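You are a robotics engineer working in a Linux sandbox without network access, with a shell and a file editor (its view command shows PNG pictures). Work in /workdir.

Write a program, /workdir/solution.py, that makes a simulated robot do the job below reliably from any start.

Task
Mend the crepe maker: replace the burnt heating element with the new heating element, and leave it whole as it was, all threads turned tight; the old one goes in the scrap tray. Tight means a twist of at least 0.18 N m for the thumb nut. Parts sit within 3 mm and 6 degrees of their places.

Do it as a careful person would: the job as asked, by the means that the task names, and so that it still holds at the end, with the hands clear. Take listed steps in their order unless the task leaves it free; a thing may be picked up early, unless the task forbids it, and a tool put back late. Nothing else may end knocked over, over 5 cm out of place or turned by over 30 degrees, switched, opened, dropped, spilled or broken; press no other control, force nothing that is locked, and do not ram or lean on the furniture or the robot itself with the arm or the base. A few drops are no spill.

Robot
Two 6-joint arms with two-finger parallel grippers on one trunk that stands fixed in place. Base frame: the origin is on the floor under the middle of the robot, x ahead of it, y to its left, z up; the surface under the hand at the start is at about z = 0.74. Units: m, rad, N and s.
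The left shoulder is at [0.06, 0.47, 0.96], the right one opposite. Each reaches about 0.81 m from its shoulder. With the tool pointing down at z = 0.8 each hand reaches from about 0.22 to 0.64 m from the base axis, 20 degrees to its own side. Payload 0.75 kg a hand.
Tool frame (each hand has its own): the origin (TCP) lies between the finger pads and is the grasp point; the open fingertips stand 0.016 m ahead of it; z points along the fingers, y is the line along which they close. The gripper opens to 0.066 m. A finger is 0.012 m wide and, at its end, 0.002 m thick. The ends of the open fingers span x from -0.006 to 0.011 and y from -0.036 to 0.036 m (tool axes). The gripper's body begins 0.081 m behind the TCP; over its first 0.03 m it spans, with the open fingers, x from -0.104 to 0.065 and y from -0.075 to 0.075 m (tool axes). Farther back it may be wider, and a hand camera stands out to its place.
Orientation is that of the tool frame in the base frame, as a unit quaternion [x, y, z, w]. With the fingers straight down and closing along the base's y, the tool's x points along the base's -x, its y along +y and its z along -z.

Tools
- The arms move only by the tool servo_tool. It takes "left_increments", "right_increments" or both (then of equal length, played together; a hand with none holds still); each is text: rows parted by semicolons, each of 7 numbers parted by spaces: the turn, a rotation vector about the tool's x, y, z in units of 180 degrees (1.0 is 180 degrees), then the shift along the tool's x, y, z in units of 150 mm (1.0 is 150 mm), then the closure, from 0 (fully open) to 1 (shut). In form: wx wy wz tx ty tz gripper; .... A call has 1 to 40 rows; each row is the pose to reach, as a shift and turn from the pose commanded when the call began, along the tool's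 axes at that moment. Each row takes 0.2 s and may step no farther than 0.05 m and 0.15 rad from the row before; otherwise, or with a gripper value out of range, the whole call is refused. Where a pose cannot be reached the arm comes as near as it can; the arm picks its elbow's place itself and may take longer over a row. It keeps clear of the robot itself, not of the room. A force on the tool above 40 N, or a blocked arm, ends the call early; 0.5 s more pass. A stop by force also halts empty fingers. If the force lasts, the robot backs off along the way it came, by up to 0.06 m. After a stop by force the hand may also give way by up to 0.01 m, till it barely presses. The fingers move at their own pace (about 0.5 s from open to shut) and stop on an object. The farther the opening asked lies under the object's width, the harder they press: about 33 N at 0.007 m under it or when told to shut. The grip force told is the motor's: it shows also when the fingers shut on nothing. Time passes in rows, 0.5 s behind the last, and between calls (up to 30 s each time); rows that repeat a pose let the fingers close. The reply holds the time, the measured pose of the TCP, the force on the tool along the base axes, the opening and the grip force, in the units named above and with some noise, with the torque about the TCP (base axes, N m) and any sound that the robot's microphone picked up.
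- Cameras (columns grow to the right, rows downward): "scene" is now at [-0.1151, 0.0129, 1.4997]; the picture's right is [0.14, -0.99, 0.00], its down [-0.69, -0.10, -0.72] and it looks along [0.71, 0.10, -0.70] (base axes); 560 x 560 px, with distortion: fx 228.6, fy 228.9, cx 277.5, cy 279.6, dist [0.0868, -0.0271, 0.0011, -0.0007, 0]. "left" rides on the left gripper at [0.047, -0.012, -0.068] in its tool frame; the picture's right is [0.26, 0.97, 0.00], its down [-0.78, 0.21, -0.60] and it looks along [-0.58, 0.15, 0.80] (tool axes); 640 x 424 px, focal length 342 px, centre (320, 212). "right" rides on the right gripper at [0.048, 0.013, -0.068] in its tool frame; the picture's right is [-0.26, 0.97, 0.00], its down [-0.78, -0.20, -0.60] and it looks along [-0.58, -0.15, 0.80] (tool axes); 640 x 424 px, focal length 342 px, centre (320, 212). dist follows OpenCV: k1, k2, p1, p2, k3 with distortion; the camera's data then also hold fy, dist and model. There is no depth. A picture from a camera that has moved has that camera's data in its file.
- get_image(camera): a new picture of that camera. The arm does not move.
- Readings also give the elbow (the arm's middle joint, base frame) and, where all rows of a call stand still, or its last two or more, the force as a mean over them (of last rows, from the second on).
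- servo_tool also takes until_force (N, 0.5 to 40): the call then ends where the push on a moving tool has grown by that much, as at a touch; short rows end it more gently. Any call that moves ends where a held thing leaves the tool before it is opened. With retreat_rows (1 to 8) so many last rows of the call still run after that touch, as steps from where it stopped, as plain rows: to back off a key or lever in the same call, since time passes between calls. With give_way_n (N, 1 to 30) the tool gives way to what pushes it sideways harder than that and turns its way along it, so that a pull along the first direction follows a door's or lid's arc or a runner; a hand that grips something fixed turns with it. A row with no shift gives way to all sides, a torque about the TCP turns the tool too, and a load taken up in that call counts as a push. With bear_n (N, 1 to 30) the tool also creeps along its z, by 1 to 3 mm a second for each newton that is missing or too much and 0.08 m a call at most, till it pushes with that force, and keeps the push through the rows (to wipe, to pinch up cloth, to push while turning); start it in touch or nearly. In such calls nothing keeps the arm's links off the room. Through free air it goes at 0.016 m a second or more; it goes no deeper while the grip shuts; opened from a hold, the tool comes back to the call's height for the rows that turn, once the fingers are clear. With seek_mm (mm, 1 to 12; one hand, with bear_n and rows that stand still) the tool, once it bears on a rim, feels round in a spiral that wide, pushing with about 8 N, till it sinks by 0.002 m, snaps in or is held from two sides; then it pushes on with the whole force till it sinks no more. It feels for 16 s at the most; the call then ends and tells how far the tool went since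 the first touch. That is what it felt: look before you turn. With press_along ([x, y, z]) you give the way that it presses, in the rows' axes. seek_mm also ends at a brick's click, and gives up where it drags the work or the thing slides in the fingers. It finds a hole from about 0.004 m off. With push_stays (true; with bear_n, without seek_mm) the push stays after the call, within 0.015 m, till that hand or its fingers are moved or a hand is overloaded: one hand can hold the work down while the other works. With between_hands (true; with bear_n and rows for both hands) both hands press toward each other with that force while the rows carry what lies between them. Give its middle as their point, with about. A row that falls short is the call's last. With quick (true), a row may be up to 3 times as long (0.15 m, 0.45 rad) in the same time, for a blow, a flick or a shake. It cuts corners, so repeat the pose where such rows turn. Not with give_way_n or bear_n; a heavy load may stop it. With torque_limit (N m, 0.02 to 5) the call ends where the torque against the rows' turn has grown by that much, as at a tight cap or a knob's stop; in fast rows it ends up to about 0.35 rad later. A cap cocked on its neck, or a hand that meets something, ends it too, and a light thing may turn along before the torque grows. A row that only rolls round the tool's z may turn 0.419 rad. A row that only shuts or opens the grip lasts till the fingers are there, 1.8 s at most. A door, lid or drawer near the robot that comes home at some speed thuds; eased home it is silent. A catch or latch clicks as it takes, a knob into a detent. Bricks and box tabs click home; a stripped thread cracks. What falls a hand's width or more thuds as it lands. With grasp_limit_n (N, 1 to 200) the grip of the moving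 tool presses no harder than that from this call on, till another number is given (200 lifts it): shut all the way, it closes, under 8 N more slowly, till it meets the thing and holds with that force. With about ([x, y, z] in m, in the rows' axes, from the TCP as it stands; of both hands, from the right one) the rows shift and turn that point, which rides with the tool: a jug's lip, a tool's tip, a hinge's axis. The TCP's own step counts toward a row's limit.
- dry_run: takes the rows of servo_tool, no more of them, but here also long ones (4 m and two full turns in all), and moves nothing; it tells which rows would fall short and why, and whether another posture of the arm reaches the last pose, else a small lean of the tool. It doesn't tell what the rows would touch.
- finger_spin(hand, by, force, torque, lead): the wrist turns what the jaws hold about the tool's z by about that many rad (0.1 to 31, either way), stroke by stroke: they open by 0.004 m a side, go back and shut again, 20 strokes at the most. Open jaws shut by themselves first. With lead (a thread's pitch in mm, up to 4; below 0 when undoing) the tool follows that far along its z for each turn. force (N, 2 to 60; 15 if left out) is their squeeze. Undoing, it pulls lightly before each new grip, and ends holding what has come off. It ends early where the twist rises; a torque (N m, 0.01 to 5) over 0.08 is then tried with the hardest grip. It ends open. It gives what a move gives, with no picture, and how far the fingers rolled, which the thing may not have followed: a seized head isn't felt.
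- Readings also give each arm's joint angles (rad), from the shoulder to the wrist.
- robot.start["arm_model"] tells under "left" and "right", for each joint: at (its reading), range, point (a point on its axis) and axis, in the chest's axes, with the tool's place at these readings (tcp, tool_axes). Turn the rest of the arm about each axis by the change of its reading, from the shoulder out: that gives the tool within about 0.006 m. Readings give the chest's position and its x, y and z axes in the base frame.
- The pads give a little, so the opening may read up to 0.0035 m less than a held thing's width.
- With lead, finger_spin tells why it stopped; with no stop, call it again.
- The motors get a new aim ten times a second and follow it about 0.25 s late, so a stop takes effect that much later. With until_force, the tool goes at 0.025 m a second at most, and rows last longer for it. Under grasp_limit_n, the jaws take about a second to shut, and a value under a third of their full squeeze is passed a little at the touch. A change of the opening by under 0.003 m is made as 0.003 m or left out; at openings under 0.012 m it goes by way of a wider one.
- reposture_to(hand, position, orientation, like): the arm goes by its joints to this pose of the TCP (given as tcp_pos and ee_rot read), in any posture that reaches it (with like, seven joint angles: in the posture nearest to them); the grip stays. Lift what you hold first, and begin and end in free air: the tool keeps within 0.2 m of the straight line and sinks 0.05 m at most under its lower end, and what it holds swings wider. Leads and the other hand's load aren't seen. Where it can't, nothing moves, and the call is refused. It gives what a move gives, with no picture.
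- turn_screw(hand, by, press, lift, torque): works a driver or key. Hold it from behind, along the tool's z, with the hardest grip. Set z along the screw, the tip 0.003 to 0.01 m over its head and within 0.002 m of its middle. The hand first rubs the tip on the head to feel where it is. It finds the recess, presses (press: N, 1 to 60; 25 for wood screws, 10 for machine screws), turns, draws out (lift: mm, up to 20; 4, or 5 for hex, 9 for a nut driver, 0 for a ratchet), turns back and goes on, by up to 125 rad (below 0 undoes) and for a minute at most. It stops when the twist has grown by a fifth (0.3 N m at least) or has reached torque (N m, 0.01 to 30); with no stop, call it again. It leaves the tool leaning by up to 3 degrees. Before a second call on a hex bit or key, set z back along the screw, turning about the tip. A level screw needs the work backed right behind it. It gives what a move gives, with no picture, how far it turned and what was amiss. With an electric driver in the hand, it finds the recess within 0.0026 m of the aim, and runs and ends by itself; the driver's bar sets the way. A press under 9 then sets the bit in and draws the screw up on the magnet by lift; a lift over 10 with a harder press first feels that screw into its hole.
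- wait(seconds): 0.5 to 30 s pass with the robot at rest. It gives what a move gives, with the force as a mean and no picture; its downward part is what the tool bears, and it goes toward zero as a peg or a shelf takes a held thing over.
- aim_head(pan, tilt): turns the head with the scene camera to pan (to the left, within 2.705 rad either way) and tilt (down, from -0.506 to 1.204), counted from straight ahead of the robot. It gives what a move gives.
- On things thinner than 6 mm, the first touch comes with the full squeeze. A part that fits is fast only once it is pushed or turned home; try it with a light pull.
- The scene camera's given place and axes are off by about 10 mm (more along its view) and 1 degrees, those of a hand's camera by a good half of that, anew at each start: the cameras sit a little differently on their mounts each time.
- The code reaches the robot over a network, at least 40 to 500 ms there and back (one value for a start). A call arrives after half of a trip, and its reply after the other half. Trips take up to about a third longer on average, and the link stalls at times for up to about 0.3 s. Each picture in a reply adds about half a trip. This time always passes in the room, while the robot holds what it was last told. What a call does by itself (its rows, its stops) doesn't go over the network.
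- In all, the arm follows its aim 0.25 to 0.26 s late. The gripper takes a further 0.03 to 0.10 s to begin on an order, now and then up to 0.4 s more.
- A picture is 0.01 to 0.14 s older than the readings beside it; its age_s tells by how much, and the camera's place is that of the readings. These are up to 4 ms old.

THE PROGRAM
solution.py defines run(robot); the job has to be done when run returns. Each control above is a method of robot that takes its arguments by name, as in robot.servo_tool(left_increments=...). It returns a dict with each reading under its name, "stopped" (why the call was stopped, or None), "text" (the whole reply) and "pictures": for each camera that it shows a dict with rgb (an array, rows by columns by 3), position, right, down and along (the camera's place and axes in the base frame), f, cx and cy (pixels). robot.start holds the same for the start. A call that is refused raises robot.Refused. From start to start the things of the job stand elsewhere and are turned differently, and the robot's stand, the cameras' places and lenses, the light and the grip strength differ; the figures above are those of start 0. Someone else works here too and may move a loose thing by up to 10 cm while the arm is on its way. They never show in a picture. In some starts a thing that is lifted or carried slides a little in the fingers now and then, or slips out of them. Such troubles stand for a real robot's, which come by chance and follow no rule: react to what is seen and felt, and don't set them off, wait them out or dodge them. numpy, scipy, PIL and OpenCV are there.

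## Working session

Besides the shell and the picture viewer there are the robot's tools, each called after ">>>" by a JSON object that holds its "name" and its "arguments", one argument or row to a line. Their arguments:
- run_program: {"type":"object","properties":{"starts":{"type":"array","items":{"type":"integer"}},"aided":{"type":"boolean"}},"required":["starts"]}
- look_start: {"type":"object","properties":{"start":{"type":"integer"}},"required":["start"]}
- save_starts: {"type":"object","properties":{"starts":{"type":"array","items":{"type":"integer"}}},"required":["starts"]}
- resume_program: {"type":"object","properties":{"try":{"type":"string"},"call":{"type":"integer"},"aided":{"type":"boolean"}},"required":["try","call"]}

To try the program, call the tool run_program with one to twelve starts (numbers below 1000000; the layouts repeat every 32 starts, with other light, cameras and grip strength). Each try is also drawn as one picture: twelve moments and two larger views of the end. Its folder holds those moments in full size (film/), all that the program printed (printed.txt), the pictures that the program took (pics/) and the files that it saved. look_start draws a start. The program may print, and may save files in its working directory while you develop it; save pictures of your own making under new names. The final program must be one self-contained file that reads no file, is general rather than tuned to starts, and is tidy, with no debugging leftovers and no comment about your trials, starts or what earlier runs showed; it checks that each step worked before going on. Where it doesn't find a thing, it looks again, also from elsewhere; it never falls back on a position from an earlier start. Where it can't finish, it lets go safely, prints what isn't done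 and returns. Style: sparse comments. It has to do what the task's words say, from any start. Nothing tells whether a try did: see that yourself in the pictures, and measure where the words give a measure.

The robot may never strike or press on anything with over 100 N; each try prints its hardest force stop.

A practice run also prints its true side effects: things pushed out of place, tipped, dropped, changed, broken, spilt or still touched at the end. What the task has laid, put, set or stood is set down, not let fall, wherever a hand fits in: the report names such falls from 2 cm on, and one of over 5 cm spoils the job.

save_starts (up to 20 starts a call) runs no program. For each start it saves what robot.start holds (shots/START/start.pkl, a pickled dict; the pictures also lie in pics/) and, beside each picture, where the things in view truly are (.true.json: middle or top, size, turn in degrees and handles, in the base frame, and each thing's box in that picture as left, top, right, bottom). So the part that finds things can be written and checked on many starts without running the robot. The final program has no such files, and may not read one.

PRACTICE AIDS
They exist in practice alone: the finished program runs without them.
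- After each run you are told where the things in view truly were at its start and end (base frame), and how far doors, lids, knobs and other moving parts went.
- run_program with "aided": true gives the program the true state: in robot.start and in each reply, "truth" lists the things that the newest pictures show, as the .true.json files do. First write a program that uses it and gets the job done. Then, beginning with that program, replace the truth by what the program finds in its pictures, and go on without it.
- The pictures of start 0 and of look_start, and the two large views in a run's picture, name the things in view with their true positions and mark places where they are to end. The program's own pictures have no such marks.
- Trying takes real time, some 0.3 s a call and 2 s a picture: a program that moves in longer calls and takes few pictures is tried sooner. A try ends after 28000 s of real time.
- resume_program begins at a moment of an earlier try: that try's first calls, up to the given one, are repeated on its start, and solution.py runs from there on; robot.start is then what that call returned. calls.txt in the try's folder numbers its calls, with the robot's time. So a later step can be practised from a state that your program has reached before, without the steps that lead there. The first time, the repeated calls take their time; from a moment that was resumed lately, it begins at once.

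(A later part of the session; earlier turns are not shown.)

View /tmp/a.png

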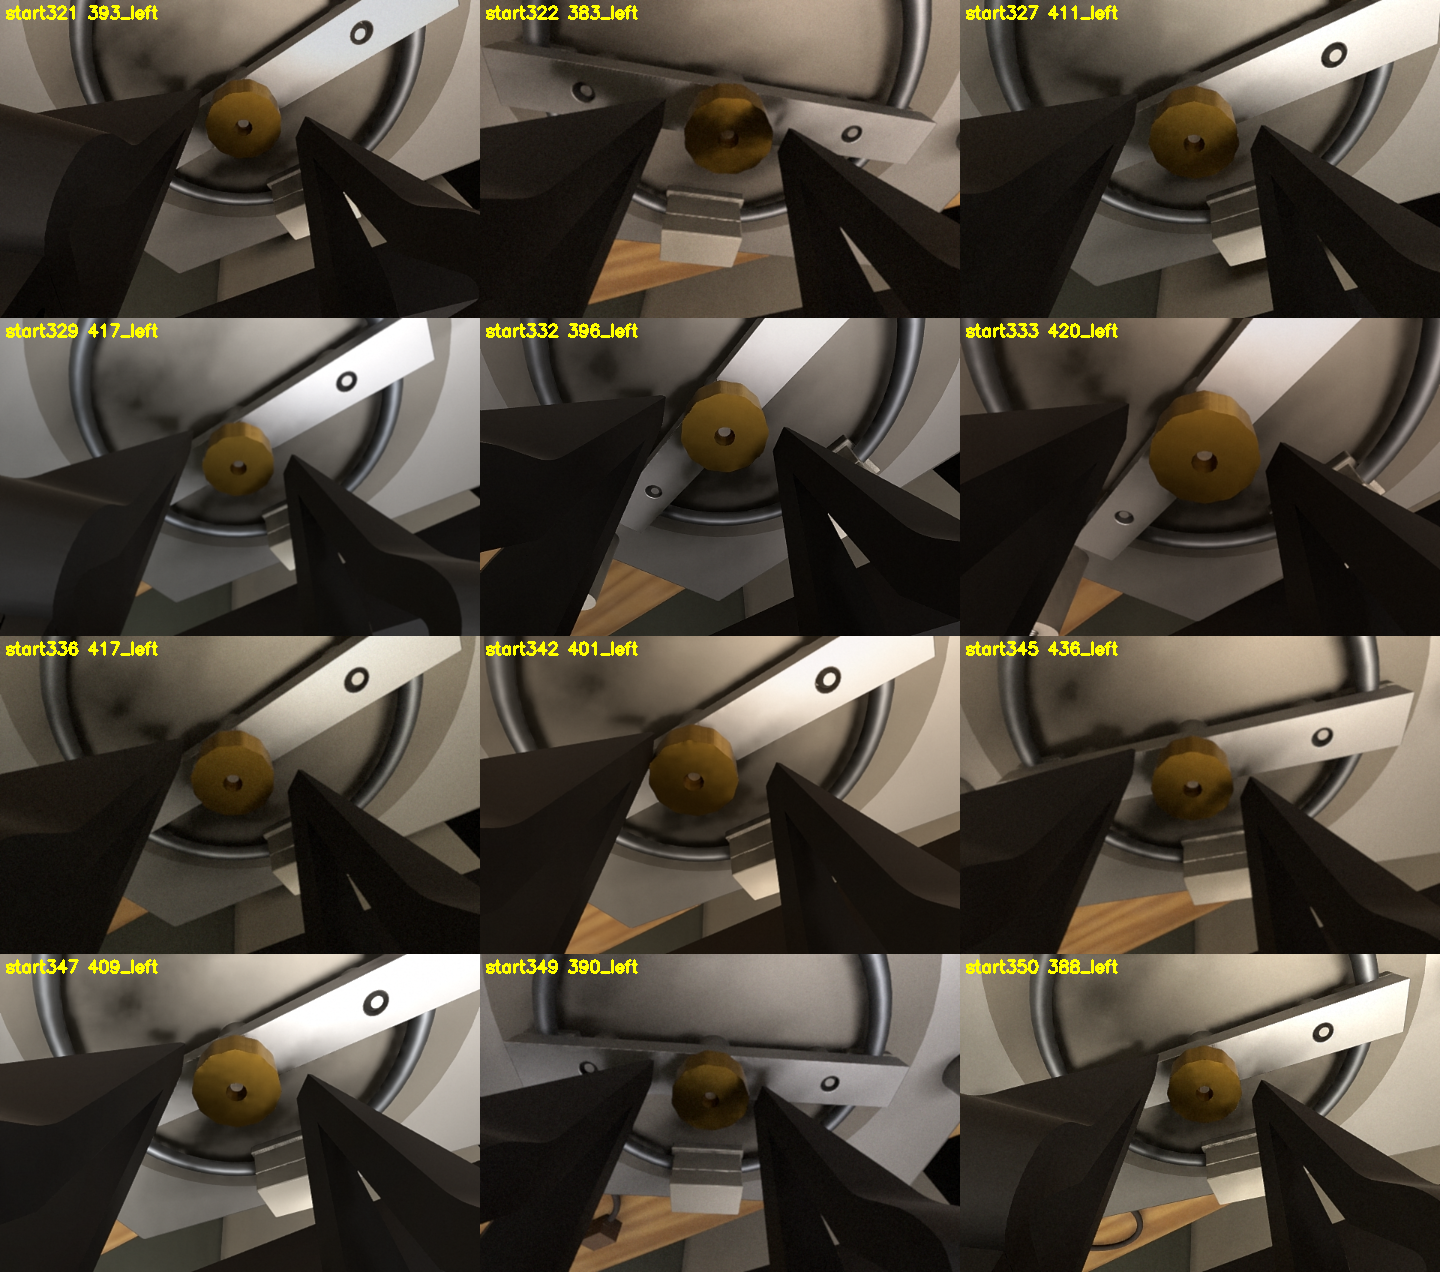

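```bash
cd /workdir; cat dev/src/50* dev/src/55*
```

```text
# ---------------------------------------------------------------- the parts, and where they can be held and laid

PAD = np.array([0.0026, 0, 0.016])
CLEAR = TABLE + 0.19
TRUNK = 0.175
HAND_BOXES = np.array([[(-104, -75, -160), (70, 75, -81)], [(-35, -60, -81), (75, 60, -45)]]) * MM
HAND_CORNERS = np.array([(x, y, hi[2]) for lo, hi in HAND_BOXES for x in (lo[0], hi[0]) for y in (lo[1], hi[1])])
HAND_RIM = np.array([(x, y, -0.09) for x in (-0.104, -0.02, 0.07) for y in (-0.075, 0, 0.075)])
HAND_HULL = np.array([(x, g * y, -80) for x, y in ((-92, 28), (-27, 65), (22, 65), (54, 28)) for g in (-1, 1)]) * MM
MAKER_FOOT = patch(147, -117, 117)
MAKER_SHADE = np.vstack([MAKER_FOOT, patch(177, -28, 28)])


def tips(p, yaw=0.0, pitch=0.0):
    return down(p, yaw, pitch) @ tf(-PAD)


def raised(T):
    return up(max(0.0, CLEAR - T[2, 3])) @ T


def opening_for(width, spare=1.0):
    return width + min(0.008 + 0.01 * min(spare, 1), 0.8 * width)


def finger_points(opening):
    P = np.vstack([finger_corners(min(opening, OPEN), back) for back in range(0, 61, 15)]) * MM
    return np.vstack([P, P * (1, -1, 1)])


def bearing(arm, point):
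    return np.arctan2(*(point - shoulder(arm.side))[1::-1])


class Part:
    """A part: the room it needs on the table, its seat in the maker, where it is held and its size there (mm)."""

    def __init__(self, name, shape, foot, seat=ORIGIN, spot=ORIGIN, size=ORIGIN, alike=1, pitches=(), weight=0.0):
        self.name, self.shape, self.foot, self.weight, self.middle = name, shape, foot, weight, MIDDLES[shape]
        self.seat, self.spot, self.size = tf(np.array(seat) * MM), np.array(spot) * MM, np.array(size) * MM
        self.width, self.heart = self.size[1], np.maximum(self.spot, (-1, -1, 0.005))
        self.turns = [rz(2 * np.pi * k / alike) for k in range(alike)]
        yaws = (0, np.pi) if alike == 1 else (0,)
        self.upright = [tips(self.spot, yaw) for yaw in yaws]
        self.grips = self.upright + [tips(self.heart, yaw, pitch) for pitch in pitches for yaw in yaws]
        self.pose, self.park = None, None
        self.fitted, self.astray = True, False

    @property
    def centre(self):
        return apply(self.pose, self.middle)

    def span(self, grip):
        """Its width between the fingers."""
        return self.size[np.abs(grip[:3, 1]).argmax()]

    def rest(self, pose):
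        """The attitude in which it comes to rest from a pose."""
        return max(RESTS[self.shape], key=lambda A: A[2, :3] @ pose[2, :3])

    def tumbled(self, pose):
        return self.rest(pose)[2, 2] < 0.9

    def variants(self, pose):
        """A pose; for a round part, those that are the same to it and have the y axis level."""
        if self.shape is not NUT:
            return [pose]
        yaws = np.arange(12) * np.pi / 6 if abs(pose[2, 2]) > 0.94 else [np.arctan2(pose[1, 2], pose[0, 2])]
        return [flat(*apply(pose, self.middle), yaw) @ ry(tilt_of(pose)) @ tf(-self.middle) for yaw in yaws]

    def on_top(self, pose):
        """A pose, raised if it reaches under the table's top."""
        return up(max(0.0, TABLE - self.shape.cloud(pose)[:, 2].min())) @ pose

    def grounded(self, attitude, core=None):
        """The pose, relative to a place on the table, in which the part (or its core) touches it in this attitude."""
        T = tf(w=rotvec(attitude)) @ tf(-self.middle)
        return up(-(core or self.shape).cloud(T)[:, 2].min()) @ T


class Planner:
    def __init__(self, robot):
        self.rig = Rig(robot)
        self.arms = self.left, self.right = self.rig.left, self.rig.right
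        self.plate = Part('plate', PLATE, np.vstack([hoops(20, 50, 80, 109), patch(177, -35, 35)]), (0, 0, 72.5),
                          (167, 0, 29.5), (19.5, 55.4, 20.4), weight=5.2)
        self.nuts = [Part(name + ' thumb nut', NUT, hoops(14, 32), (x, 0, z), (0, 0, 10), (27, 27, 18),
                          alike=12, pitches=(0.3, 0.6, -0.3))
                     for name, x, z in (('left', -130, 109), ('right', 130, 109), ('inner', 0, 84.4))]
        self.bar = Part('clamp bar', BAR, np.vstack([patch(80, -10, 10), patch(15, -28, 28)]), (0, 0, 74.4), (0, 0, 3),
                        (160, 20, 10), pitches=(0.3, -0.3, 0.6))
        self.old, self.new = (Part(name + ' element', ELEMENT, np.vstack([hoops(74), patch(20, -105, -47)]), (0, 0, 66),
                                   (0, -75, 11), (39.8, 25.7, 24), pitches=(0.2, 0.35, 0.5, 0.6, 0.7, -0.3, -0.6))
                              for name in ('burnt', 'new'))
        for element in (self.old, self.new):
            element.grips += [tips(element.heart, np.pi / 2, pitch) for pitch in (0.35, 0.55, 0.7)]
        self.tray = Part('scrap tray', TRAY, patch(110, -108, 108), alike=4)
        self.new.fitted = self.tray.fitted = False
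        self.parts = [self.plate, self.new, self.old, self.bar, *self.nuts, self.tray]
        self.table, self.home, self.makers = None, None, {}

    def seat(self, part):
        return self.rig.anchor @ part.seat

    def maker(self, parts=None):
        """The shape of the housing with these parts, or with those that are fitted now."""
        parts = tuple(p for p in self.parts if p.fitted) if parts is None else tuple(parts)
        if parts not in self.makers:
            self.makers[parts] = Shape().join(HOUSING)
            for part in parts:
                self.makers[parts].join(part.shape, part.seat[:3, 3])
        return self.makers[parts]

    def lying(self, *besides):
        return [p for p in self.parts if not p.fitted and p.pose is not None and p not in besides
                and all(arm.load is not p for arm in self.arms)]

    def things(self, *besides):
        """The shapes and poses of the maker and of the parts that lie about."""
        return [(self.maker(), self.rig.anchor)] + [(p.shape, p.pose) for p in self.lying(self.tray, *besides)]

    def footprints(self, *besides):
        return [apply(self.rig.anchor, MAKER_SHADE)] + [apply(p.pose, p.foot) for p in self.lying(*besides)]

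    def can(self, arm, T, spare=1.0, things=(), opening=OPEN):
        """Whether a hand can come down to T, clear of the robot, the table, what stands on it and these things."""
        if not arm.reaches(T, raised(T), raised(T @ up(-0.035)), (T + raised(T)) / 2, spare=spare):
            return False
        fingers = finger_points(opening)
        if norm(apply(T, -(HAND + 0.04) * Z)[:2]) < TRUNK or arm.was_stopped_before(T):
            return False
        if body_gap(apply(T, np.vstack([fingers, HAND_HULL]))) < 0.006 + 0.008 * spare:
            return False
        if apply(T, np.vstack([fingers, HAND_CORNERS]))[:, 2].min() < TABLE + 0.5 * MM:
            return False
        if self.table.room[cells(apply(T, HAND_RIM))].min() < 0.012 * spare:
            return False
        for shape, P in things:
            if np.any(shape.distance(apply(inv(P) @ T, fingers)) < spare * (0.005 - 0.15 * fingers[:, 2])):
                return False
            Q = shape.cloud(inv(T) @ P)
            if any(((Q > lo - 0.012 * spare) & (Q < hi + 0.012 * spare)).all(1).any() for lo, hi in HAND_BOXES):
                return False
        return True

    def holdable(self, arm, part, P, grip, spare=1.0, M=None):
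        """Of the poses that are all the same as P for this part, the one that suits the wrist best, or None."""
        cover = [] if part in (self.bar, self.nuts[2]) else [self.plate, *self.nuts[:2]]
        things = self.things(part) if M is None else [(self.maker(cover), M)]
        poses = sorted((P @ turn for turn in part.turns), key=lambda Q: abs(np.nan_to_num(arm.solve(Q @ grip)[5])))
        opening = opening_for(part.span(grip), spare)
        return next((Q for Q in poses if self.can(arm, Q @ grip, spare, things, opening)), None)

    def grips_at(self, arm, part, P, grips=None, spare=1.0, M=None):
        grips = part.grips if grips is None else grips
        return [G for G in grips if self.holdable(arm, part, P, G, spare, M) is not None]

    def handle_grip(self, arm, *places, M=None, spare=1.0):
        """How a hand can hold its handle of the plate at all of these places, or None."""
        things = [(HOUSING, self.rig.anchor if M is None else M)]
        for pitch in (0.2, 0.35, 0.5, 0.62, 0.72):
            grip = tips(self.plate.spot * (-arm.side, 1, 1), np.pi * (arm.side < 0), pitch)
            if all(self.can(arm, P @ grip, spare, things) for P in places):
                return grip
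        return None

    def room_beside(self, taken):
        mask = np.zeros(GRID.shape[:2], bool)
        mask[cells(np.vstack(taken))] = True
        return np.minimum(distances(mask), self.table.room)

    def free_places(self, foot, near, yaws, taken, gap, overhang=0.0, reach=0.4):
        """Level poses at which a footprint is clear of the points taken, the nearest and the first yaws first."""
        room, middles = self.room_beside(taken), GRID[::3, ::3].reshape(-1, 3)
        middles = middles[(norm(middles[:, :2] - near) < reach) & self.table.over(middles)]
        found = []
        for k, yaw in enumerate(yaws):
            P = middles[:, None] + apply(rz(yaw), foot)
            free = middles[self.table.over(P, overhang).all(1) & (room[cells(P)].min(1) > gap)]
            found += [(cost + 0.004 * k, *p, yaw) for cost, p in zip(norm(free[:, :2] - near), free)]
        return (flat(*row[1:]) for row in sorted(found))

    def plate_park(self, M, spare=1.0):
        """Where both hands can set the plate down, to the right of the maker at M."""
        seat = M @ self.plate.seat
        if any(self.handle_grip(arm, seat, M=M, spare=spare) is None for arm in self.arms):
            return None
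        taken = [apply(M, MAKER_FOOT)] + [apply(p.pose, p.foot) for p in self.lying(self.plate, self.new)]
        near, yaws = (self.table.low[0] + 0.12, M[1, 3] - 0.44), np.array([-90, -82, -98, -74, -106]) * DEG
        places = (P for overhang in (0.012, 0.03, 0.05)
                  for P in self.free_places(self.plate.foot, near, yaws, taken, 0.014, overhang, 0.25))
        return next((P for P in places if all(self.handle_grip(arm, seat, P, M=M, spare=spare) is not None
                                              for arm in self.arms)), None)

    def parks(self, M, spare, stray=None):
        """Places for a stray part and for all that still have to be laid aside while the maker stands at M, or None."""
        found, beside = {}, apply(M, (-0.2, 0, 0))[:2]
        if self.plate.fitted and self.old.fitted:
            found[self.plate] = self.plate_park(M, spare)
            if found[self.plate] is None:
                return None
        wanted = [p for p in (self.new, self.old, self.bar, *self.nuts)
                  if p.park is None or p is stray or (p.fitted and self.old.fitted)]
        for part in wanted:
            others = {**{p: p.pose for p in self.lying(*wanted)}, **found}
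            taken = [apply(M, MAKER_SHADE)] + [apply(P, p.foot) for p, P in others.items()]
            yaws = np.array([-90, 90, 0, 180, -45, 135, 45, -135][:8 // len(part.turns) or 1]) * DEG
            overhang = -0.03 * spare * (part.shape is NUT)
            places = self.free_places(part.foot, beside, yaws, taken, 0.01 + 0.006 * spare, overhang)
            found[part] = next((P for P in places if self.grips_at(self.left, part, P, part.grips[:1], spare, M)), None)
            if found[part] is None:
                return None
        return found

    def plan_parks(self, stray=None):
        parks = next(filter(None, (self.parks(self.rig.anchor, spare, stray) for spare in (1.0, 0.7, 0.4))), {})
        for part, place in parks.items():
            part.park = place
        log('parks', {p.name: mmdeg(P)[[0, 1, 5]].tolist() for p, P in parks.items()})
        if self.plate.park is None:
            raise Trouble('there is no room to lay the parts aside')

    def workable(self, M, spare):
        nuts = [tips((M @ nut.seat)[:3, 3], yaw_of(M)) for nut in self.nuts]
        return all(self.can(self.left, T, spare) for T in nuts) and self.parks(M, spare) is not None

    def bench(self):
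        """A pose of the maker, before the left arm, that leaves leeway for the work."""
        front, left = self.table.low[0], self.table.high[1]
        near = (front + 0.14 - 0.2 * max(0, front - 0.25), np.clip(left - 0.46, 0.19, 0.235))
        yaws = np.array([-97, -90, -104]) * DEG
        places = list(self.free_places(MAKER_FOOT, near, yaws, self.footprints()[1:], 0.01, 0.018, 0.1))
        for spare in (1.3, 0.9, 0.5):
            for M in places[:4] + places[4:100:8]:
                if self.workable(M, spare):
                    return M
        return None


# ---------------------------------------------------------------- looking

HEAD_POSES = [(0.0, 0.8), (0.3, 0.9), (-0.3, 0.9)]


def nut_way_up(pic, T):
    """The pose of a nut that was fitted at T in the camera; turned over if it lies flat and shows its other face."""
    cosine = (pic.pose @ T)[2, 2]
    if abs(cosine) < 0.95:
        return T
    upright = refine(pic, WHEEL, T if cosine > 0 else T @ FLIP[NUT], LYING, reaches=(5, 3, 2)).T
    hole = refine(pic, HOLE, upright, FIXED, reaches=(2,)).share
    boss = refine(pic, BOSS, upright @ FLIP[NUT], FIXED, reaches=(2,)).share
    log('way up: hole %.2f boss %.2f' % (hole, boss))
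    if cosine > 0:
        return upright @ FLIP[NUT] if boss > max(hole - 0.2, 0.4) else T
    return upright if hole > max(boss + 0.3, 0.75) else T


class Looking(Planner):
    maker_missed = False

    def rest(self, *arms):
        """Takes hands out of the way and out of the scene camera's view."""
        poses = {arm: down((0.2, 0.7 * arm.side, 0.99), 0.5 * arm.side) for arm in arms}
        routes = {arm: arm.route(T, CLEAR) for arm, T in poses.items() if norm((T - arm.pose)[:3, 3]) > 0.05}
        if routes:
            self.rig.move(routes, free=True)

    def alone(self, arm):
        self.rest(*(other for other in self.arms if other is not arm))

    def face(self, arm, target, distance, turn=0.0, low=False):
        """Points the camera of an empty hand at a target, if the arm can: from above, or from low down and aslant."""
        pitches = (0.2, 0, 0.4) * low + (-0.15, 0, 0.2, 0.4, 0.6, 0.8)
        views = [arm.view(target, distance, bearing(arm, target) + t, p) for t in (turn, turn / 2, 0) for p in pitches]
        for T in [T for T in views if low and self.can(arm, T, 1.5, self.things())] + [raised(T) for T in views]:
            if self.can(arm, T, 0.7):
                self.alone(arm)
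                arm.grip = 0.0
                arm.swing(T, CLEAR)
                return True
        return False

    def see_load(self, arm, pic):
        for spread, reach in ((HELD, 18), (4 * HELD, 60)):
            fit = find(pic, arm.load.shape, arm.load_pose, spread, reach=reach)
            log('load %.2f %d' % (fit.share, fit.count), reach, mmdeg(inv(arm.carried) @ fit.T), 'tilt %.1f' % (tilt_of(pic.pose @ fit.T) / DEG))
            if fit.share > (0.56 if arm.load is self.plate else 0.65):
                arm.carried = fit.T
                return True
        return False

    def see(self, arm, need=False, moved=False):
        """Looks with a hand's camera, and notes where its load is and, if it shows, the maker."""
        pic, M = arm.look(), self.rig.anchor
        load_seen = not arm.load or self.see_load(arm, pic)
        hiding = [(arm.load.shape, arm.load_pose)] if arm.load else []
        tries = [(ROUGH, 84)] if moved or arm.views < 2 else [(TRACKED, 12), (ROUGH, 60)][:1 + need]
        for spread, reach in tries:
            fit = find(pic, self.maker(), M, spread, hiding, reach)
            pic.maker_seen = fit.share > (0.52 if fit.count > 330 else 0.66) and fit.count > (120 if reach > 20 else 70)
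            if pic.maker_seen:
                if moved:
                    self.rig.set_anchor(M)
                arm.learn(pic, fit, 0.3 * MM if reach != 60 else 10 * MM)
                break
        log('maker %.2f %d' % (fit.share, fit.count), reach, mmdeg(inv(M) @ self.rig.anchor), mmdeg(inv(self.rig.anchor) @ pic.pose @ fit.T))
        if need and not (pic.maker_seen and load_seen):
            self.maker_missed = load_seen
            raise Trouble('the %s is not where it was expected' % ('maker' if load_seen else arm.load.name))
        return pic

    def match(self, pic, part, guess, spread, reach=18, hiding=()):
        """Fits a part near a guess: level if that will do, else at any tilt."""
        fit = Fit(guess, None)
        if tilt_of(guess) < 0.3:
            fit = find(pic, part.shape, levelled(guess, part.middle), spread, hiding, reach)
            if part is self.bar and not part.fitted and 0.4 < fit.share < 0.93:
                slid = [levelled(pic.pose @ fit.T, part.middle) @ tf(x * X) for x in (-0.05, -0.025, 0.025, 0.05)]
                fit = max([fit] + [find(pic, BAR, P, spread, hiding, reach) for P in slid], key=lambda f: f.merit)
        if fit.share < 0.85 and not part.fitted and part is not self.tray:
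            tilted = find(pic, part.shape, guess, LOOSE, hiding, reach)
            fit = tilted if tilted.count > 1.12 * fit.count else fit
        return fit

    def is_twin(self, part, P):
        """Whether a part of the same shape is known to be at P."""
        poses = [self.seat(p) if p.fitted else p.pose for p in self.parts if p is not part and p.shape is part.shape]
        return any(Q is not None and norm(apply(P - Q, part.middle)) < 0.016 for Q in poses)

    def spot(self, arm, pic, part, spread=LYING, reach=18, guess=None):
        """Finds a part near where it is thought to be."""
        guess = part.pose if guess is None else guess
        fit = self.match(pic, part, guess, spread, reach)
        P = pic.pose @ fit.T
        log('spot', part.name, '%.2f %d' % (fit.share, fit.count), mmdeg(inv(guess) @ P))
        if fit.share < (0.68 if tilt_of(guess) < 0.3 else 0.6) or fit.count < 30 or self.is_twin(part, P):
            return False
        if part.shape is ELEMENT and not part.fitted and fit.share < 0.85 and P[2, 2] > 0:
            if self.on_its_back(pic, part, P).merit > 1.2 * fit.merit:
                return False
        if part.shape is NUT and not part.fitted and nut_way_up(pic, fit.T) is not fit.T:
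            return False
        points = part.shape.cloud()
        nearest = points[norm(apply(P, points) - arm.pose[:3, 3]).argmin()]
        part.pose, part.astray = levelled(P, nearest) if part.fitted or tilt_of(P) < 3 * DEG else P, False
        return True

    def lose(self, part, where):
        part.fitted, part.astray = False, True
        raise Trouble('the %s is not %s' % (part.name, where))

    # the scene camera

    def scene(self, attempt=0):
        self.rest(*self.arms)
        if attempt:
            pan, tilt = HEAD_POSES[attempt - 1]
            self.rig.call('aim_head', pan=pan, tilt=tilt)
        return self.rig.picture('scene')

    def find_maker(self):
        """Finds the maker with the scene camera, and then from near by. It has its socket toward the robot."""
        poses = [tf((0.55, 0, TABLE)) @ A for A in attitudes(range(-175, 0, 7), [0])]
        for attempt in range(len(HEAD_POSES) + 1):
            pic, shape = self.scene(attempt), self.maker()
            guesses = scan(pic, shape, poses, (0.25, 0.6), 5)
            fit = max((find(pic, shape, T, FAR) for T in guesses), key=lambda f: f.share * f.count)
            log('scene maker %.2f %d' % (fit.share, fit.count), mmdeg(pic.pose @ fit.T))
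            if fit.share < 0.55:
                continue
            self.rig.set_anchor(pic.pose @ fit.T)
            self.table = self.read_table(pic)
            seen = [self.face(self.left, apply(self.rig.anchor, (x, 0, 0.1)), distance, turn)
                    and self.see(self.left, moved=x == 0).maker_seen
                    for x, distance, turn in ((0, 0.33, 0), (0.02, 0.26, -0.9), (-0.1, 0.2, 1.0))]
            if sum(seen) >= 2:
                self.table, self.maker_missed = self.read_table(pic), False
                return
        raise Trouble('the maker cannot be found')

    def read_table(self, pic):
        """Sets the scene camera's aim right by the maker, and maps the table."""
        M, shape, middle = self.rig.anchor, self.maker(), (0, 0, 0.07)
        fit = find(pic, shape, M, FAR)
        log('table: maker %.2f %d' % (fit.share, fit.count), mmdeg(inv(M) @ pic.pose @ fit.T))
        if fit.share > 0.55:
            pic.pose = pic.pose @ tf(w=np.cross(unit(apply(fit.T, middle)), unit(apply(inv(pic.pose) @ M, middle))))
        return Table(pic, [shape.cloud(M)] + [PLATE.cloud(p.pose) for p in self.lying() if p is self.plate], M)

    def suggested(self, part):
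        """Where the last scene picture shows something like the part."""
        twins = [p.pose for p in self.lying(part) if p.shape is part.shape]
        poses = self.table.rings() if part.shape is ELEMENT else [self.table.tray] if part is self.tray else []
        return [P for P in poses if P is not None and all(norm((P - Q)[:2, 3]) > 0.05 for Q in twins)]

    def survey(self, *parts):
        for attempt in range(len(HEAD_POSES) + 1):
            if attempt or not parts:
                self.table = self.read_table(self.scene(max(0, attempt - 1)))
            if all(self.suggested(part) for part in parts):
                for part in parts:
                    part.pose, part.astray = self.suggested(part)[0], True
                log('table', self.table.low, self.table.high, [mmdeg(part.pose) for part in parts])
                return
        raise Trouble('the %s cannot be found' % ' or the '.join(part.name for part in parts))

    # finding a part that has gone astray

    def on_its_back(self, pic, part, P, things=()):
        """Fits an element upside down where an upright one was fitted at P."""
        rest = part.grounded(RESTS[ELEMENT][1])
        x, y, _ = pic.on_level(pic.pixel(apply(P, part.middle)), TABLE + apply(rest, part.middle)[2])
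        resting = flat(x, y, TABLE, np.arctan2(-P[0, 1], P[1, 1])) @ rest
        starts = P @ FLIP[ELEMENT], resting, spin(pic, ELEMENT, CORES[ELEMENT], resting)
        return max((find(pic, ELEMENT, S, LOOSE, things, 40) for S in starts), key=lambda f: f.merit)

    def recognise(self, pic, part, near, size, least=0.35):
        """The pose of a part that rests, in any attitude and on anything, within size of a point; or None.
        least is the share of it that has to be in view."""
        shape, core, things = part.shape, CORES.get(part.shape, part.shape), self.things(part)
        for other, P in things:
            pic.blank(other, P)
        heights = [0] if part is self.tray else np.arange(0, 0.125, 0.03 if core is shape else 0.015)
        poses = [tf((*near[:2], TABLE + h)) @ part.grounded(A, core) for h in heights for A in ATTITUDES[shape]]
        poses = [P for P in poses if apply(P, part.middle)[2] < TABLE + 0.16]
        guesses = scan(pic, core, poses, size, 5 if shape is NUT else 9, 12, 0.0 if core is shape else 0.35)
        guesses = guesses if core is shape else [spin(pic, shape, core, P) for P in guesses]
        fits = [self.match(pic, part, P, LYING * (1, 1, 4, 2, 2, 2), 18, things) for P in guesses]
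        if shape is ELEMENT and fits:
            flipped = self.on_its_back(pic, part, pic.pose @ max(fits, key=lambda f: f.merit).T, things)
            fits += [flipped] * (flipped.share > 0.75)
        for fit in sorted(fits, key=lambda f: -f.merit):
            P = pic.pose @ (nut_way_up(pic, fit.T) if shape is NUT else fit.T)
            gaps = [other.distance(shape.cloud(inv(T) @ P)).min() for other, T in things]
            gap = min(shape.cloud(P)[:, 2].min() - TABLE, *gaps)
            shown = in_view(pic, shape, P, things)
            log('seek', part.name, '%.2f %d shown %.2f gap %.1f' % (fit.share, fit.count, shown, gap * 1e3), np.round(apply(P, part.middle) * 1e3), 'tilt %.0f' % (tilt_of(P) / DEG))
            if (fit.share > (0.62 if part in (self.plate, self.tray) else 0.68) and fit.count > 25 and shown > least
                    and -0.02 < gap < 0.014 and not self.is_twin(part, P)):
                return P
        return None

    def guesses(self, part):
        """Where it was, where the scene camera suggests, and round about."""
        middle = np.r_[part.centre[:2], TABLE]
        yield middle
        if part.shape is ELEMENT or part is self.tray:
            self.survey()
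            yield from (P[:3, 3] for P in self.suggested(part))
        for radius, count in ((0.09, 4), (0.2, 7), (0.34, 10)):
            for angle in (np.arange(count) + 0.5) * 2 * np.pi / count:
                yield middle + radius * rz(angle)[:3, 0]

    def search(self, part):
        """Looks for a part with the hand cameras, and makes sure of it from another side."""
        far, near = {NUT: (0.28, 0.16), BAR: (0.28, 0.25), ELEMENT: (0.32, 0.3)}.get(part.shape, (0.34, 0.31))
        mark = part.heart if part.shape is ELEMENT else part.middle
        for point in self.guesses(part):
            arms = sorted(self.arms, key=lambda arm: norm(point - shoulder(arm.side)))
            aim = np.minimum(point, (self.table.low[0] + 0.36, 1, 1))
            arm = self.table.over(point, 0.03) and next((arm for arm in arms if self.face(arm, aim, far)), None)
            P = self.recognise(self.see(arm), part, point, 0.13) if arm else None
            for turn in () if P is None else (0.9, -0.9, 0.2):
                centre = apply(P, part.middle)
                if part is self.tray:
                    Q = P
                elif self.face(arm, centre, near, turn, low=part.shape is NUT):
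                    Q = self.recognise(self.see(arm), part, centre, 0.035, 0.35 if part is self.plate else 0.6)
                else:
                    break
                if Q is not None and norm(apply(Q - P, mark)) < 0.03:
                    flipped = part is self.bar and Q[2, 2] > 0.7 and Q[:3, 0] @ part.pose[:3, 0] < 0
                    Q = levelled(Q, part.middle) if tilt_of(Q) < 3 * DEG else Q
                    part.pose, part.astray = part.on_top(Q) @ rz(np.pi * flipped), False
                    log('found', part.name, mmdeg(part.pose))
                    return
                P = P if Q is None else Q
        raise Trouble('the %s cannot be found' % part.name)
```

```bash
cd /workdir; cat dev/src/40*; cat dev/build.sh dev/final.sh; cat dev/devrun.py | head -120
```

```text
# ---------------------------------------------------------------- the robot

class Trouble(Exception):
    pass


FRICTION = np.array([5, 9, 7, 4, 3, 6]) * 1e-3
SLACK = np.array([0, 20, 0, 0, 0, 6]) * 1e-3
STIFFNESS = np.array([75, 180, 180, 50, 130, 20])
ARM_DOUBT = [0.02, 0.012, 0.018, 0.05, 0.04, 0.05] + [0.7 * MM] * 3 + [0.2 * DEG] * 3
OPEN = 0.066


def closure(opening):
    return float(np.clip(1 - opening / OPEN, 0, 1))


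class Rig:
    def __init__(self, robot):
        self.robot, self.now = robot, robot.start
        self.state = np.zeros(24)
        self.doubt = np.diag(np.square(ARM_DOUBT * 2 + [0] * 6))
        self.anchor = np.eye(4)
        self.left, self.right = Arm(self, 'left', 0), Arm(self, 'right', 12)

    def call(self, tool, **arguments):
        self.now = {**self.now, **getattr(self.robot, tool)(**arguments)}
        return self.now

    def set_anchor(self, T):
        """Takes a thing that stands level at a known height, somewhere near T, as the mark to learn from."""
        self.anchor = flat(*T[:2, 3], TABLE, yaw_of(T))
        self.doubt[24:], self.doubt[:, 24:] = 0, 0
        self.doubt[24:, 24:] = np.diag(np.square([0.05, 0.05, 0.5 * MM, 0.1 * DEG, 0.1 * DEG, 0.3]))

    def picture(self, camera):
        return Picture(self.call('get_image', camera=camera)['pictures'][camera])

    def play(self, aims, free=False, **options):
        """Plays a list of commanded poses and finger openings for each arm. False if it was cut short."""
        count = max(len(steps) for steps in aims.values())
        aims = {arm: arm.script(steps, count) for arm, steps in aims.items()}
        for k in range(0, count, 40):
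            before = {arm: arm.q for arm in aims}
            rows = {arm.name + '_increments': arm.rows(path[k:k + 40]) for arm, path in aims.items()}
            reply = self.call('servo_tool', **rows, **options)
            cut = bool(reply['stopped']) or 'out of reach' in reply['text']
            for arm, path in aims.items():
                arm.aim = path[k:k + 40][-1][0]
                if arm.name + ' hand out of reach' in reply['text'] and "robot's body" in reply['text']:
                    arm.limits.append(arm.pose)
                if cut:
                    arm.aim = arm.read_pose()
                elif free and k + 40 >= count:
                    arm.rebase(before[arm])
            lost = [part for part in map(Arm.lost_load, aims) if part]
            if lost:
                raise Trouble('the %s has slipped out of the fingers' % lost[0].name)
            if cut:
                return False
        return True

    def move(self, aims, free=False):
        if not self.play(aims, free):
            raise Trouble('a move was cut short (%s)' % (self.now['stopped'] or 'out of reach'))

    def ease(self, *arms):
        """Stops pressing."""
        self.play({arm: [blend(arm.aim, arm.read_pose(), t) for t in (0.5, 1)] for arm in arms})


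class Arm:
    """One arm. Poses are true ones: what the joints read, corrected by what the camera has shown."""

    def __init__(self, rig, name, first):
        self.rig, self.name, self.side, self.first = rig, name, SIDE[name], first
        self.aim = self.read_pose()
        self.grip = closure(self.opening)
        self.mount = MOUNT[name]
        self.way = np.zeros(6)
        self.load, self.carried, self.span = None, np.eye(4), 0.0
        self.views, self.limits = 0, []

    @property
    def error(self):
        """Offsets of the six joints and of the camera's mount."""
        return self.rig.state[self.first:self.first + 12]

    def read(self, what):
        return self.rig.now[self.name + '_' + what]

    def read_pose(self):
        return tf(self.read('tcp_pos'), Rotation.from_quat(self.read('ee_rot')).as_rotvec())

    @property
    def opening(self):
        return self.read('opening')

    def joints_of(self, T):
        q = inverse(self.side, T)
        read = np.delete(self.read('joint angles'), 2)
        return q if np.abs(q - read).max() < 0.1 else read

    @property
    def q(self):
        return self.joints_of(self.read_pose())

    def true(self, q):
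        return forward(self.side, q + self.error[:6])

    @property
    def pose(self):
        return self.true(self.q)

    @property
    def load_pose(self):
        return self.camera(self.q) @ self.carried

    def placing(self, P):
        """The tool pose that brings the load to the pose P."""
        return P @ inv(self.load_pose) @ self.pose

    def solve(self, T):
        return inverse(self.side, T) - self.error[:6]

    def reaches(self, *poses, spare=0.0):
        q, margin = np.array([self.solve(T) for T in poses]), spare * np.array([0.1, 0.1, 0.45, 0.1, 0.1, 0.1])
        return bool(np.all(q > LOW + margin) and np.all(q < HIGH - margin) and np.ptp(q[:, 5]) < 3)

    def was_stopped_before(self, T):
        """Whether the arm has once been kept off the robot's body on its way down to about this pose."""
        return any(norm((L - T)[:2, 3]) < 0.03 and L[2, 3] > T[2, 3] - 0.01 and norm(rotvec(inv(L) @ T)) < 0.25
                   for L in self.limits)

    def holds(self, width):
        return abs(self.opening - width) < 0.0045

    def lost_load(self):
        part = self.load
        if part and self.grip == 1 and self.opening < self.span - 0.006:
            part.pose, part.astray, self.load = self.load_pose, True, None
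            return part
        return None

    def sag(self, q):
        """How far the joints have to be led to bear the load."""
        return jacobian(self.side, q)[2] * self.load.weight / STIFFNESS if self.load and self.load.weight else 0.0

    def lead(self):
        return self.joints_of(self.aim) - self.q - self.sag(self.q)

    def rebase(self, before):
        """After a move through free air the command can only be a friction's breadth from the joints."""
        q, lead = self.q, np.clip(self.lead(), -1.4 * FRICTION, 1.4 * FRICTION)
        self.aim = forward(self.side, q + self.sag(q) + np.where(np.abs(q - before) > 0.012, self.way * FRICTION, lead))

    def script(self, steps, count):
        aim, out = self.aim, []
        for step in steps:
            if np.ndim(step):
                aim = step
            else:
                self.grip = closure(step)
            out.append((aim, self.grip))
        return out + out[-1:] * (count - len(out))

    def rows(self, script):
        back = inv(self.aim)
        return '; '.join(' '.join('%.6f' % v for v in (*rotvec(back @ T) / np.pi, *(back @ T)[:3, 3] / 0.15, grip))
                         for T, grip in script)

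    def aims(self, joints):
        """Commands that lead each joint by its friction, so that the tool follows the path."""
        q, lead, out = self.q, np.clip(self.lead(), -2 * FRICTION, 2 * FRICTION), []
        for target in joints:
            moves = np.abs(target - q) > 2.5e-3
            self.way = np.where(moves, np.sign(target - q), self.way)
            lead = np.where(moves, self.way * FRICTION, lead)
            q = np.where(moves, target, q)
            out.append(forward(self.side, q + lead + self.sag(q)))
        return out

    def straight(self, A, B, step):
        move = twist(inv(A) @ B)
        n = int(max(norm(move[:3]) / step, norm(move[3:]) / 0.1)) + 1
        return [self.solve(blend(A, B, k / n)) for k in range(1, n + 1)]

    def arc(self, A, B):
        """Joints from pose A to pose B: straight for a load if the arm can, else an arc that never dips below both.
        A long roll is made first, by itself."""
        a, b = self.solve(A), self.solve(B)
        n = int(max(np.abs(b - a)[:5].max() / 0.09, norm((B - A)[:3, 3]) / 0.03)) + 1
        excess = b[5] - a[5] - np.clip(b[5] - a[5], -0.06 * n - 0.3, 0.06 * n + 0.3)
        rolls = int(np.ceil(abs(excess) / 0.39))
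        joints = [a + np.eye(6)[5] * excess * k / rolls for k in range(rolls + 1)] if rolls else []
        a = a + np.eye(6)[5] * excess
        middle = apply(inv(self.pose) @ self.load_pose, self.load.middle) if self.load else np.zeros(3)
        for n in range(n, 99):
            poses = [self.true(a + (b - a) * k / n) for k in range(n + 1)]
            line = np.linspace(apply(poses[0], middle), apply(B, middle), n + 1)
            direct = [tf(p - apply(T, middle)) @ T for p, T in zip(line, poses)]
            if self.load and self.reaches(*direct, spare=-0.3):
                poses = direct
            else:
                poses = [self.above(T, min(A[2, 3], B[2, 3])) for T in poses]
            steps = np.array([twist(inv(S) @ T) for S, T in zip(poses, poses[1:])])
            if norm(steps[:, :3]).max() < 0.033 and norm(steps[:, 3:]).max() < 0.115:
                break
        return joints + [self.solve(T) for T in poses[1:]]

    def checked(self, joints):
        if np.isnan(joints).any() or (np.abs(np.clip(joints[-1], LOW, HIGH) - joints[-1]) > 0.1).any():
            raise Trouble('a pose is out of reach of the %s arm' % self.name)
        return self.aims(joints)

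    def eased(self, joints):
        """Slows a fast path at its end, so that the arm does not run past it."""
        last = joints[-1] - ([self.q] + joints)[-2]
        fast = np.abs(last[:5]).max() > 0.028
        return self.checked(joints[:-1] + [joints[-1] - last * k for k in ((0.5, 0.17, 0) if fast else [0])])

    def path(self, poses, step=0.02):
        return self.eased([q for A, B in zip([self.pose] + list(poses), poses) for q in self.straight(A, B, step)])

    def above(self, T, height):
        """The pose T raised to a height, or as far as the arm reaches."""
        poses = (up(share * max(0, height - T[2, 3])) @ T for share in (1, 0.85, 0.7, 0.5, 0.25))
        return next((P for P in poses if self.reaches(P, spare=-0.3)), T)

    def route(self, T, height=0.0):
        """Up, across with the tool no lower than height, and down."""
        A, B = self.above(self.pose, height), self.above(T, height)
        self.checked([self.solve(A), self.solve(B)])
        return self.eased(self.straight(self.pose, A, 0.03) * int(height > self.pose[2, 3]) + self.arc(A, B)
                          + self.straight(B, T, 0.03) * int(height > T[2, 3]))

    def swing(self, T, height=0.0):
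        self.rig.move({self: self.route(T, height)}, free=True)

    def line(self, *poses, step=0.02, free=True):
        self.rig.move({self: self.path(poses, step)}, free)

    def fingers(self, opening):
        self.rig.play({self: [opening]})

    def joint_steps(self, point, shift, turn=None):
        """Steps of the shoulder and the wrist that shift a point held by the hand and turn it about the vertical."""
        J = jacobian(self.side, self.q + self.error[:6])
        J = np.vstack([J[:3] + np.cross(J[3:].T, point - self.pose[:3, 3]).T, J[5]])
        used, wanted = ([1, 3, 4], shift) if turn is None else ([1, 3, 4, 5], np.r_[shift, turn])
        steps = np.zeros(6)
        steps[used] = np.linalg.solve(J[:len(used), used], wanted)
        return steps

    def nudged(self, steps):
        """Commands for small steps of single joints; one that turns back first takes up its slack."""
        way = np.where(steps != 0, np.sign(steps), self.way)
        start, self.way = self.joints_of(self.aim) + (way - self.way) / 2 * SLACK, way
        n = int(np.abs(steps).max() / 0.012) + 1
        return [forward(self.side, start + steps * k / n) for k in range(1, n + 1)]

    def braced(self, T, force):
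        """The joints to command so that the tool stands at T while it exerts a force."""
        q = self.solve(T)
        return q + jacobian(self.side, q)[:3].T @ force / STIFFNESS

    def compliance(self):
        """How far the tool gives way to level forces."""
        J = jacobian(self.side, self.q)[:2]
        return J / STIFFNESS @ J.T

    def pressing(self, T, force):
        return forward(self.side, self.braced(T, force))

    def settle(self, T, tolerance=1.8 * MM):
        for _ in range(2):
            miss = (self.pose - T)[:3, 3]
            if norm(miss) < tolerance:
                return
            if miss[2] > 4 * MM and self.read('force')[2] > 12:
                raise Trouble('the fingers have come down on something')
            self.line(T)

    def approach(self, T):
        """Lines up with the pose T and goes there along the fingers."""
        x, y, z = apply(inv(T), self.pose[:3, 3])
        if np.hypot(x, y) > 6 * MM:
            self.line(T @ up(z), step=0.012)
        self.line(*[T @ up(max(z, -0.025))] * int(np.hypot(x, y) > 3 * MM), T, step=0.012)
        self.settle(T)

    # the camera

    def camera(self, q):
        return self.true(q) @ tf(self.error[6:9], self.error[9:]) @ self.mount

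    def look(self, mask=True):
        pic = self.rig.picture(self.name)
        pic.q = self.q
        pic.pose = self.camera(pic.q)
        if mask:
            mask_fingers(pic, self.mount, self.opening)
        return pic

    def view(self, target, distance, yaw, pitch=0.0, row=0.25):
        """The tool pose that shows a point above the middle of the picture."""
        T = down((0, 0, 0), yaw, pitch)
        return tf(np.asarray(target) - apply(T @ self.mount, unit(np.array([0, -row, 1])) * distance)) @ T

    def find_mount(self):
        """Finds where the camera sits, from the fingers' outline at two openings."""
        prior, spread = inv(MOUNT[self.name]), np.array([6 * MM] * 3 + [0.4 * DEG] * 3)
        stiff = np.diag(spread ** -2)
        for opening in (OPEN, 0.036):
            self.fingers(opening)
            pic, shape = self.look(mask=False), fingers_shape(self.opening)
            starts = [prior]
            if opening == OPEN:
                starts = [T for z in range(-21, 22, 3) for T in swing(pic, shape, up(z * MM) @ prior, reach=80, keep=1)]
            fit = max((refine(pic, shape, T, stiff, prior=prior) for T in starts), key=lambda f: f.count)
            log('mount %.2f' % fit.share, mmdeg(MOUNT[self.name] @ fit.T))
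            if fit.share < 0.8:
                self.fingers(OPEN)
                return False
            prior, stiff = fit.T, stiff + fit.info
        self.mount = inv(prior)
        self.fingers(OPEN)
        return True

    def learn(self, pic, fit, creep=0.0):
        """Kalman update of the arms' offsets and the anchor's pose from a view of the anchor."""
        rig = self.rig
        P, joints = rig.doubt, np.arange(6) + self.first
        P[joints, joints] += 0.7e-3 ** 2
        P[[24, 25, 29], [24, 25, 29]] += np.square([1, 1, 6]) * creep ** 2
        state, anchor = rig.state, rig.anchor

        def residual(x):
            rig.state = state + x[:24]
            return twist(inv(fit.T) @ inv(self.camera(pic.q)) @ anchor @ tf(x[24:27], x[27:]))

        R = 4 * np.linalg.inv(fit.info + np.eye(6)) + np.diag(np.square([0.2 * MM] * 3 + [0.1 * DEG] * 3))
        x = np.zeros(30)
        for _ in range(2):
            r = residual(x)
            H = np.array([(residual(x + 1e-5 * e) - r) / 1e-5 for e in np.eye(30)]).T
            K = P @ H.T @ np.linalg.inv(H @ P @ H.T + R)
            x = K @ (H @ x - r)
        rig.state, rig.anchor = state + x[:24], anchor @ tf(x[24:27], x[27:])
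        rig.doubt = P - K @ H @ P
        self.views += 1
        pic.pose = self.camera(pic.q)
#!/bin/bash
# usage: build.sh LAST TRIES [RESUME]   e.g. build.sh 99 3 "('020',5)"
cd /workdir/dev
( cat src/[0-8]*.py devhead.py; sed "s/@LAST@/$1/; s/@TRIES@/$2/; s/@RESUME@/${3:-None}/" devrun.py ) > ../solution.py
python3 -m py_compile ../solution.py
#!/bin/bash
# final.sh [OUT]: the tidy program, without the development log
cd /workdir/dev; out=${1:-../solution.py}
cat src/*.py | grep -vE '^\s*(log|say)\(' > $out
python3 -m py_compile $out && grep -nE '\b(log|say|extra|mmdeg)\(' $out


RESUME = @RESUME@
def run(robot):
    import traceback
    job = Job(robot); rig = job.rig
    steps = job.steps() + [("retire", job.retire)]; first, last = 0, @LAST@
    if RESUME:
        first = RESUME[1]; load_state(job, '/workdir/runs/%s_start%d/state_%d.pkl' % (RESUME[0], START, first))
    for k in range(first, min(last, len(steps))):
        name, step = steps[k]
        for attempt in range(@TRIES@):
            try:
                if attempt: job.recover()
                step(); break
            except (Trouble, robot.Refused) as t:
                say('!! %s: %s (call %d)' % (name, t, NCALL[0]))
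            except Exception:
                say(traceback.format_exc()); return
        else:
            job.retire(); return
        dump_state(job, k + 1)
    print('end', NCALL[0], rig.now['clock'], int(time.time() - T0))
```

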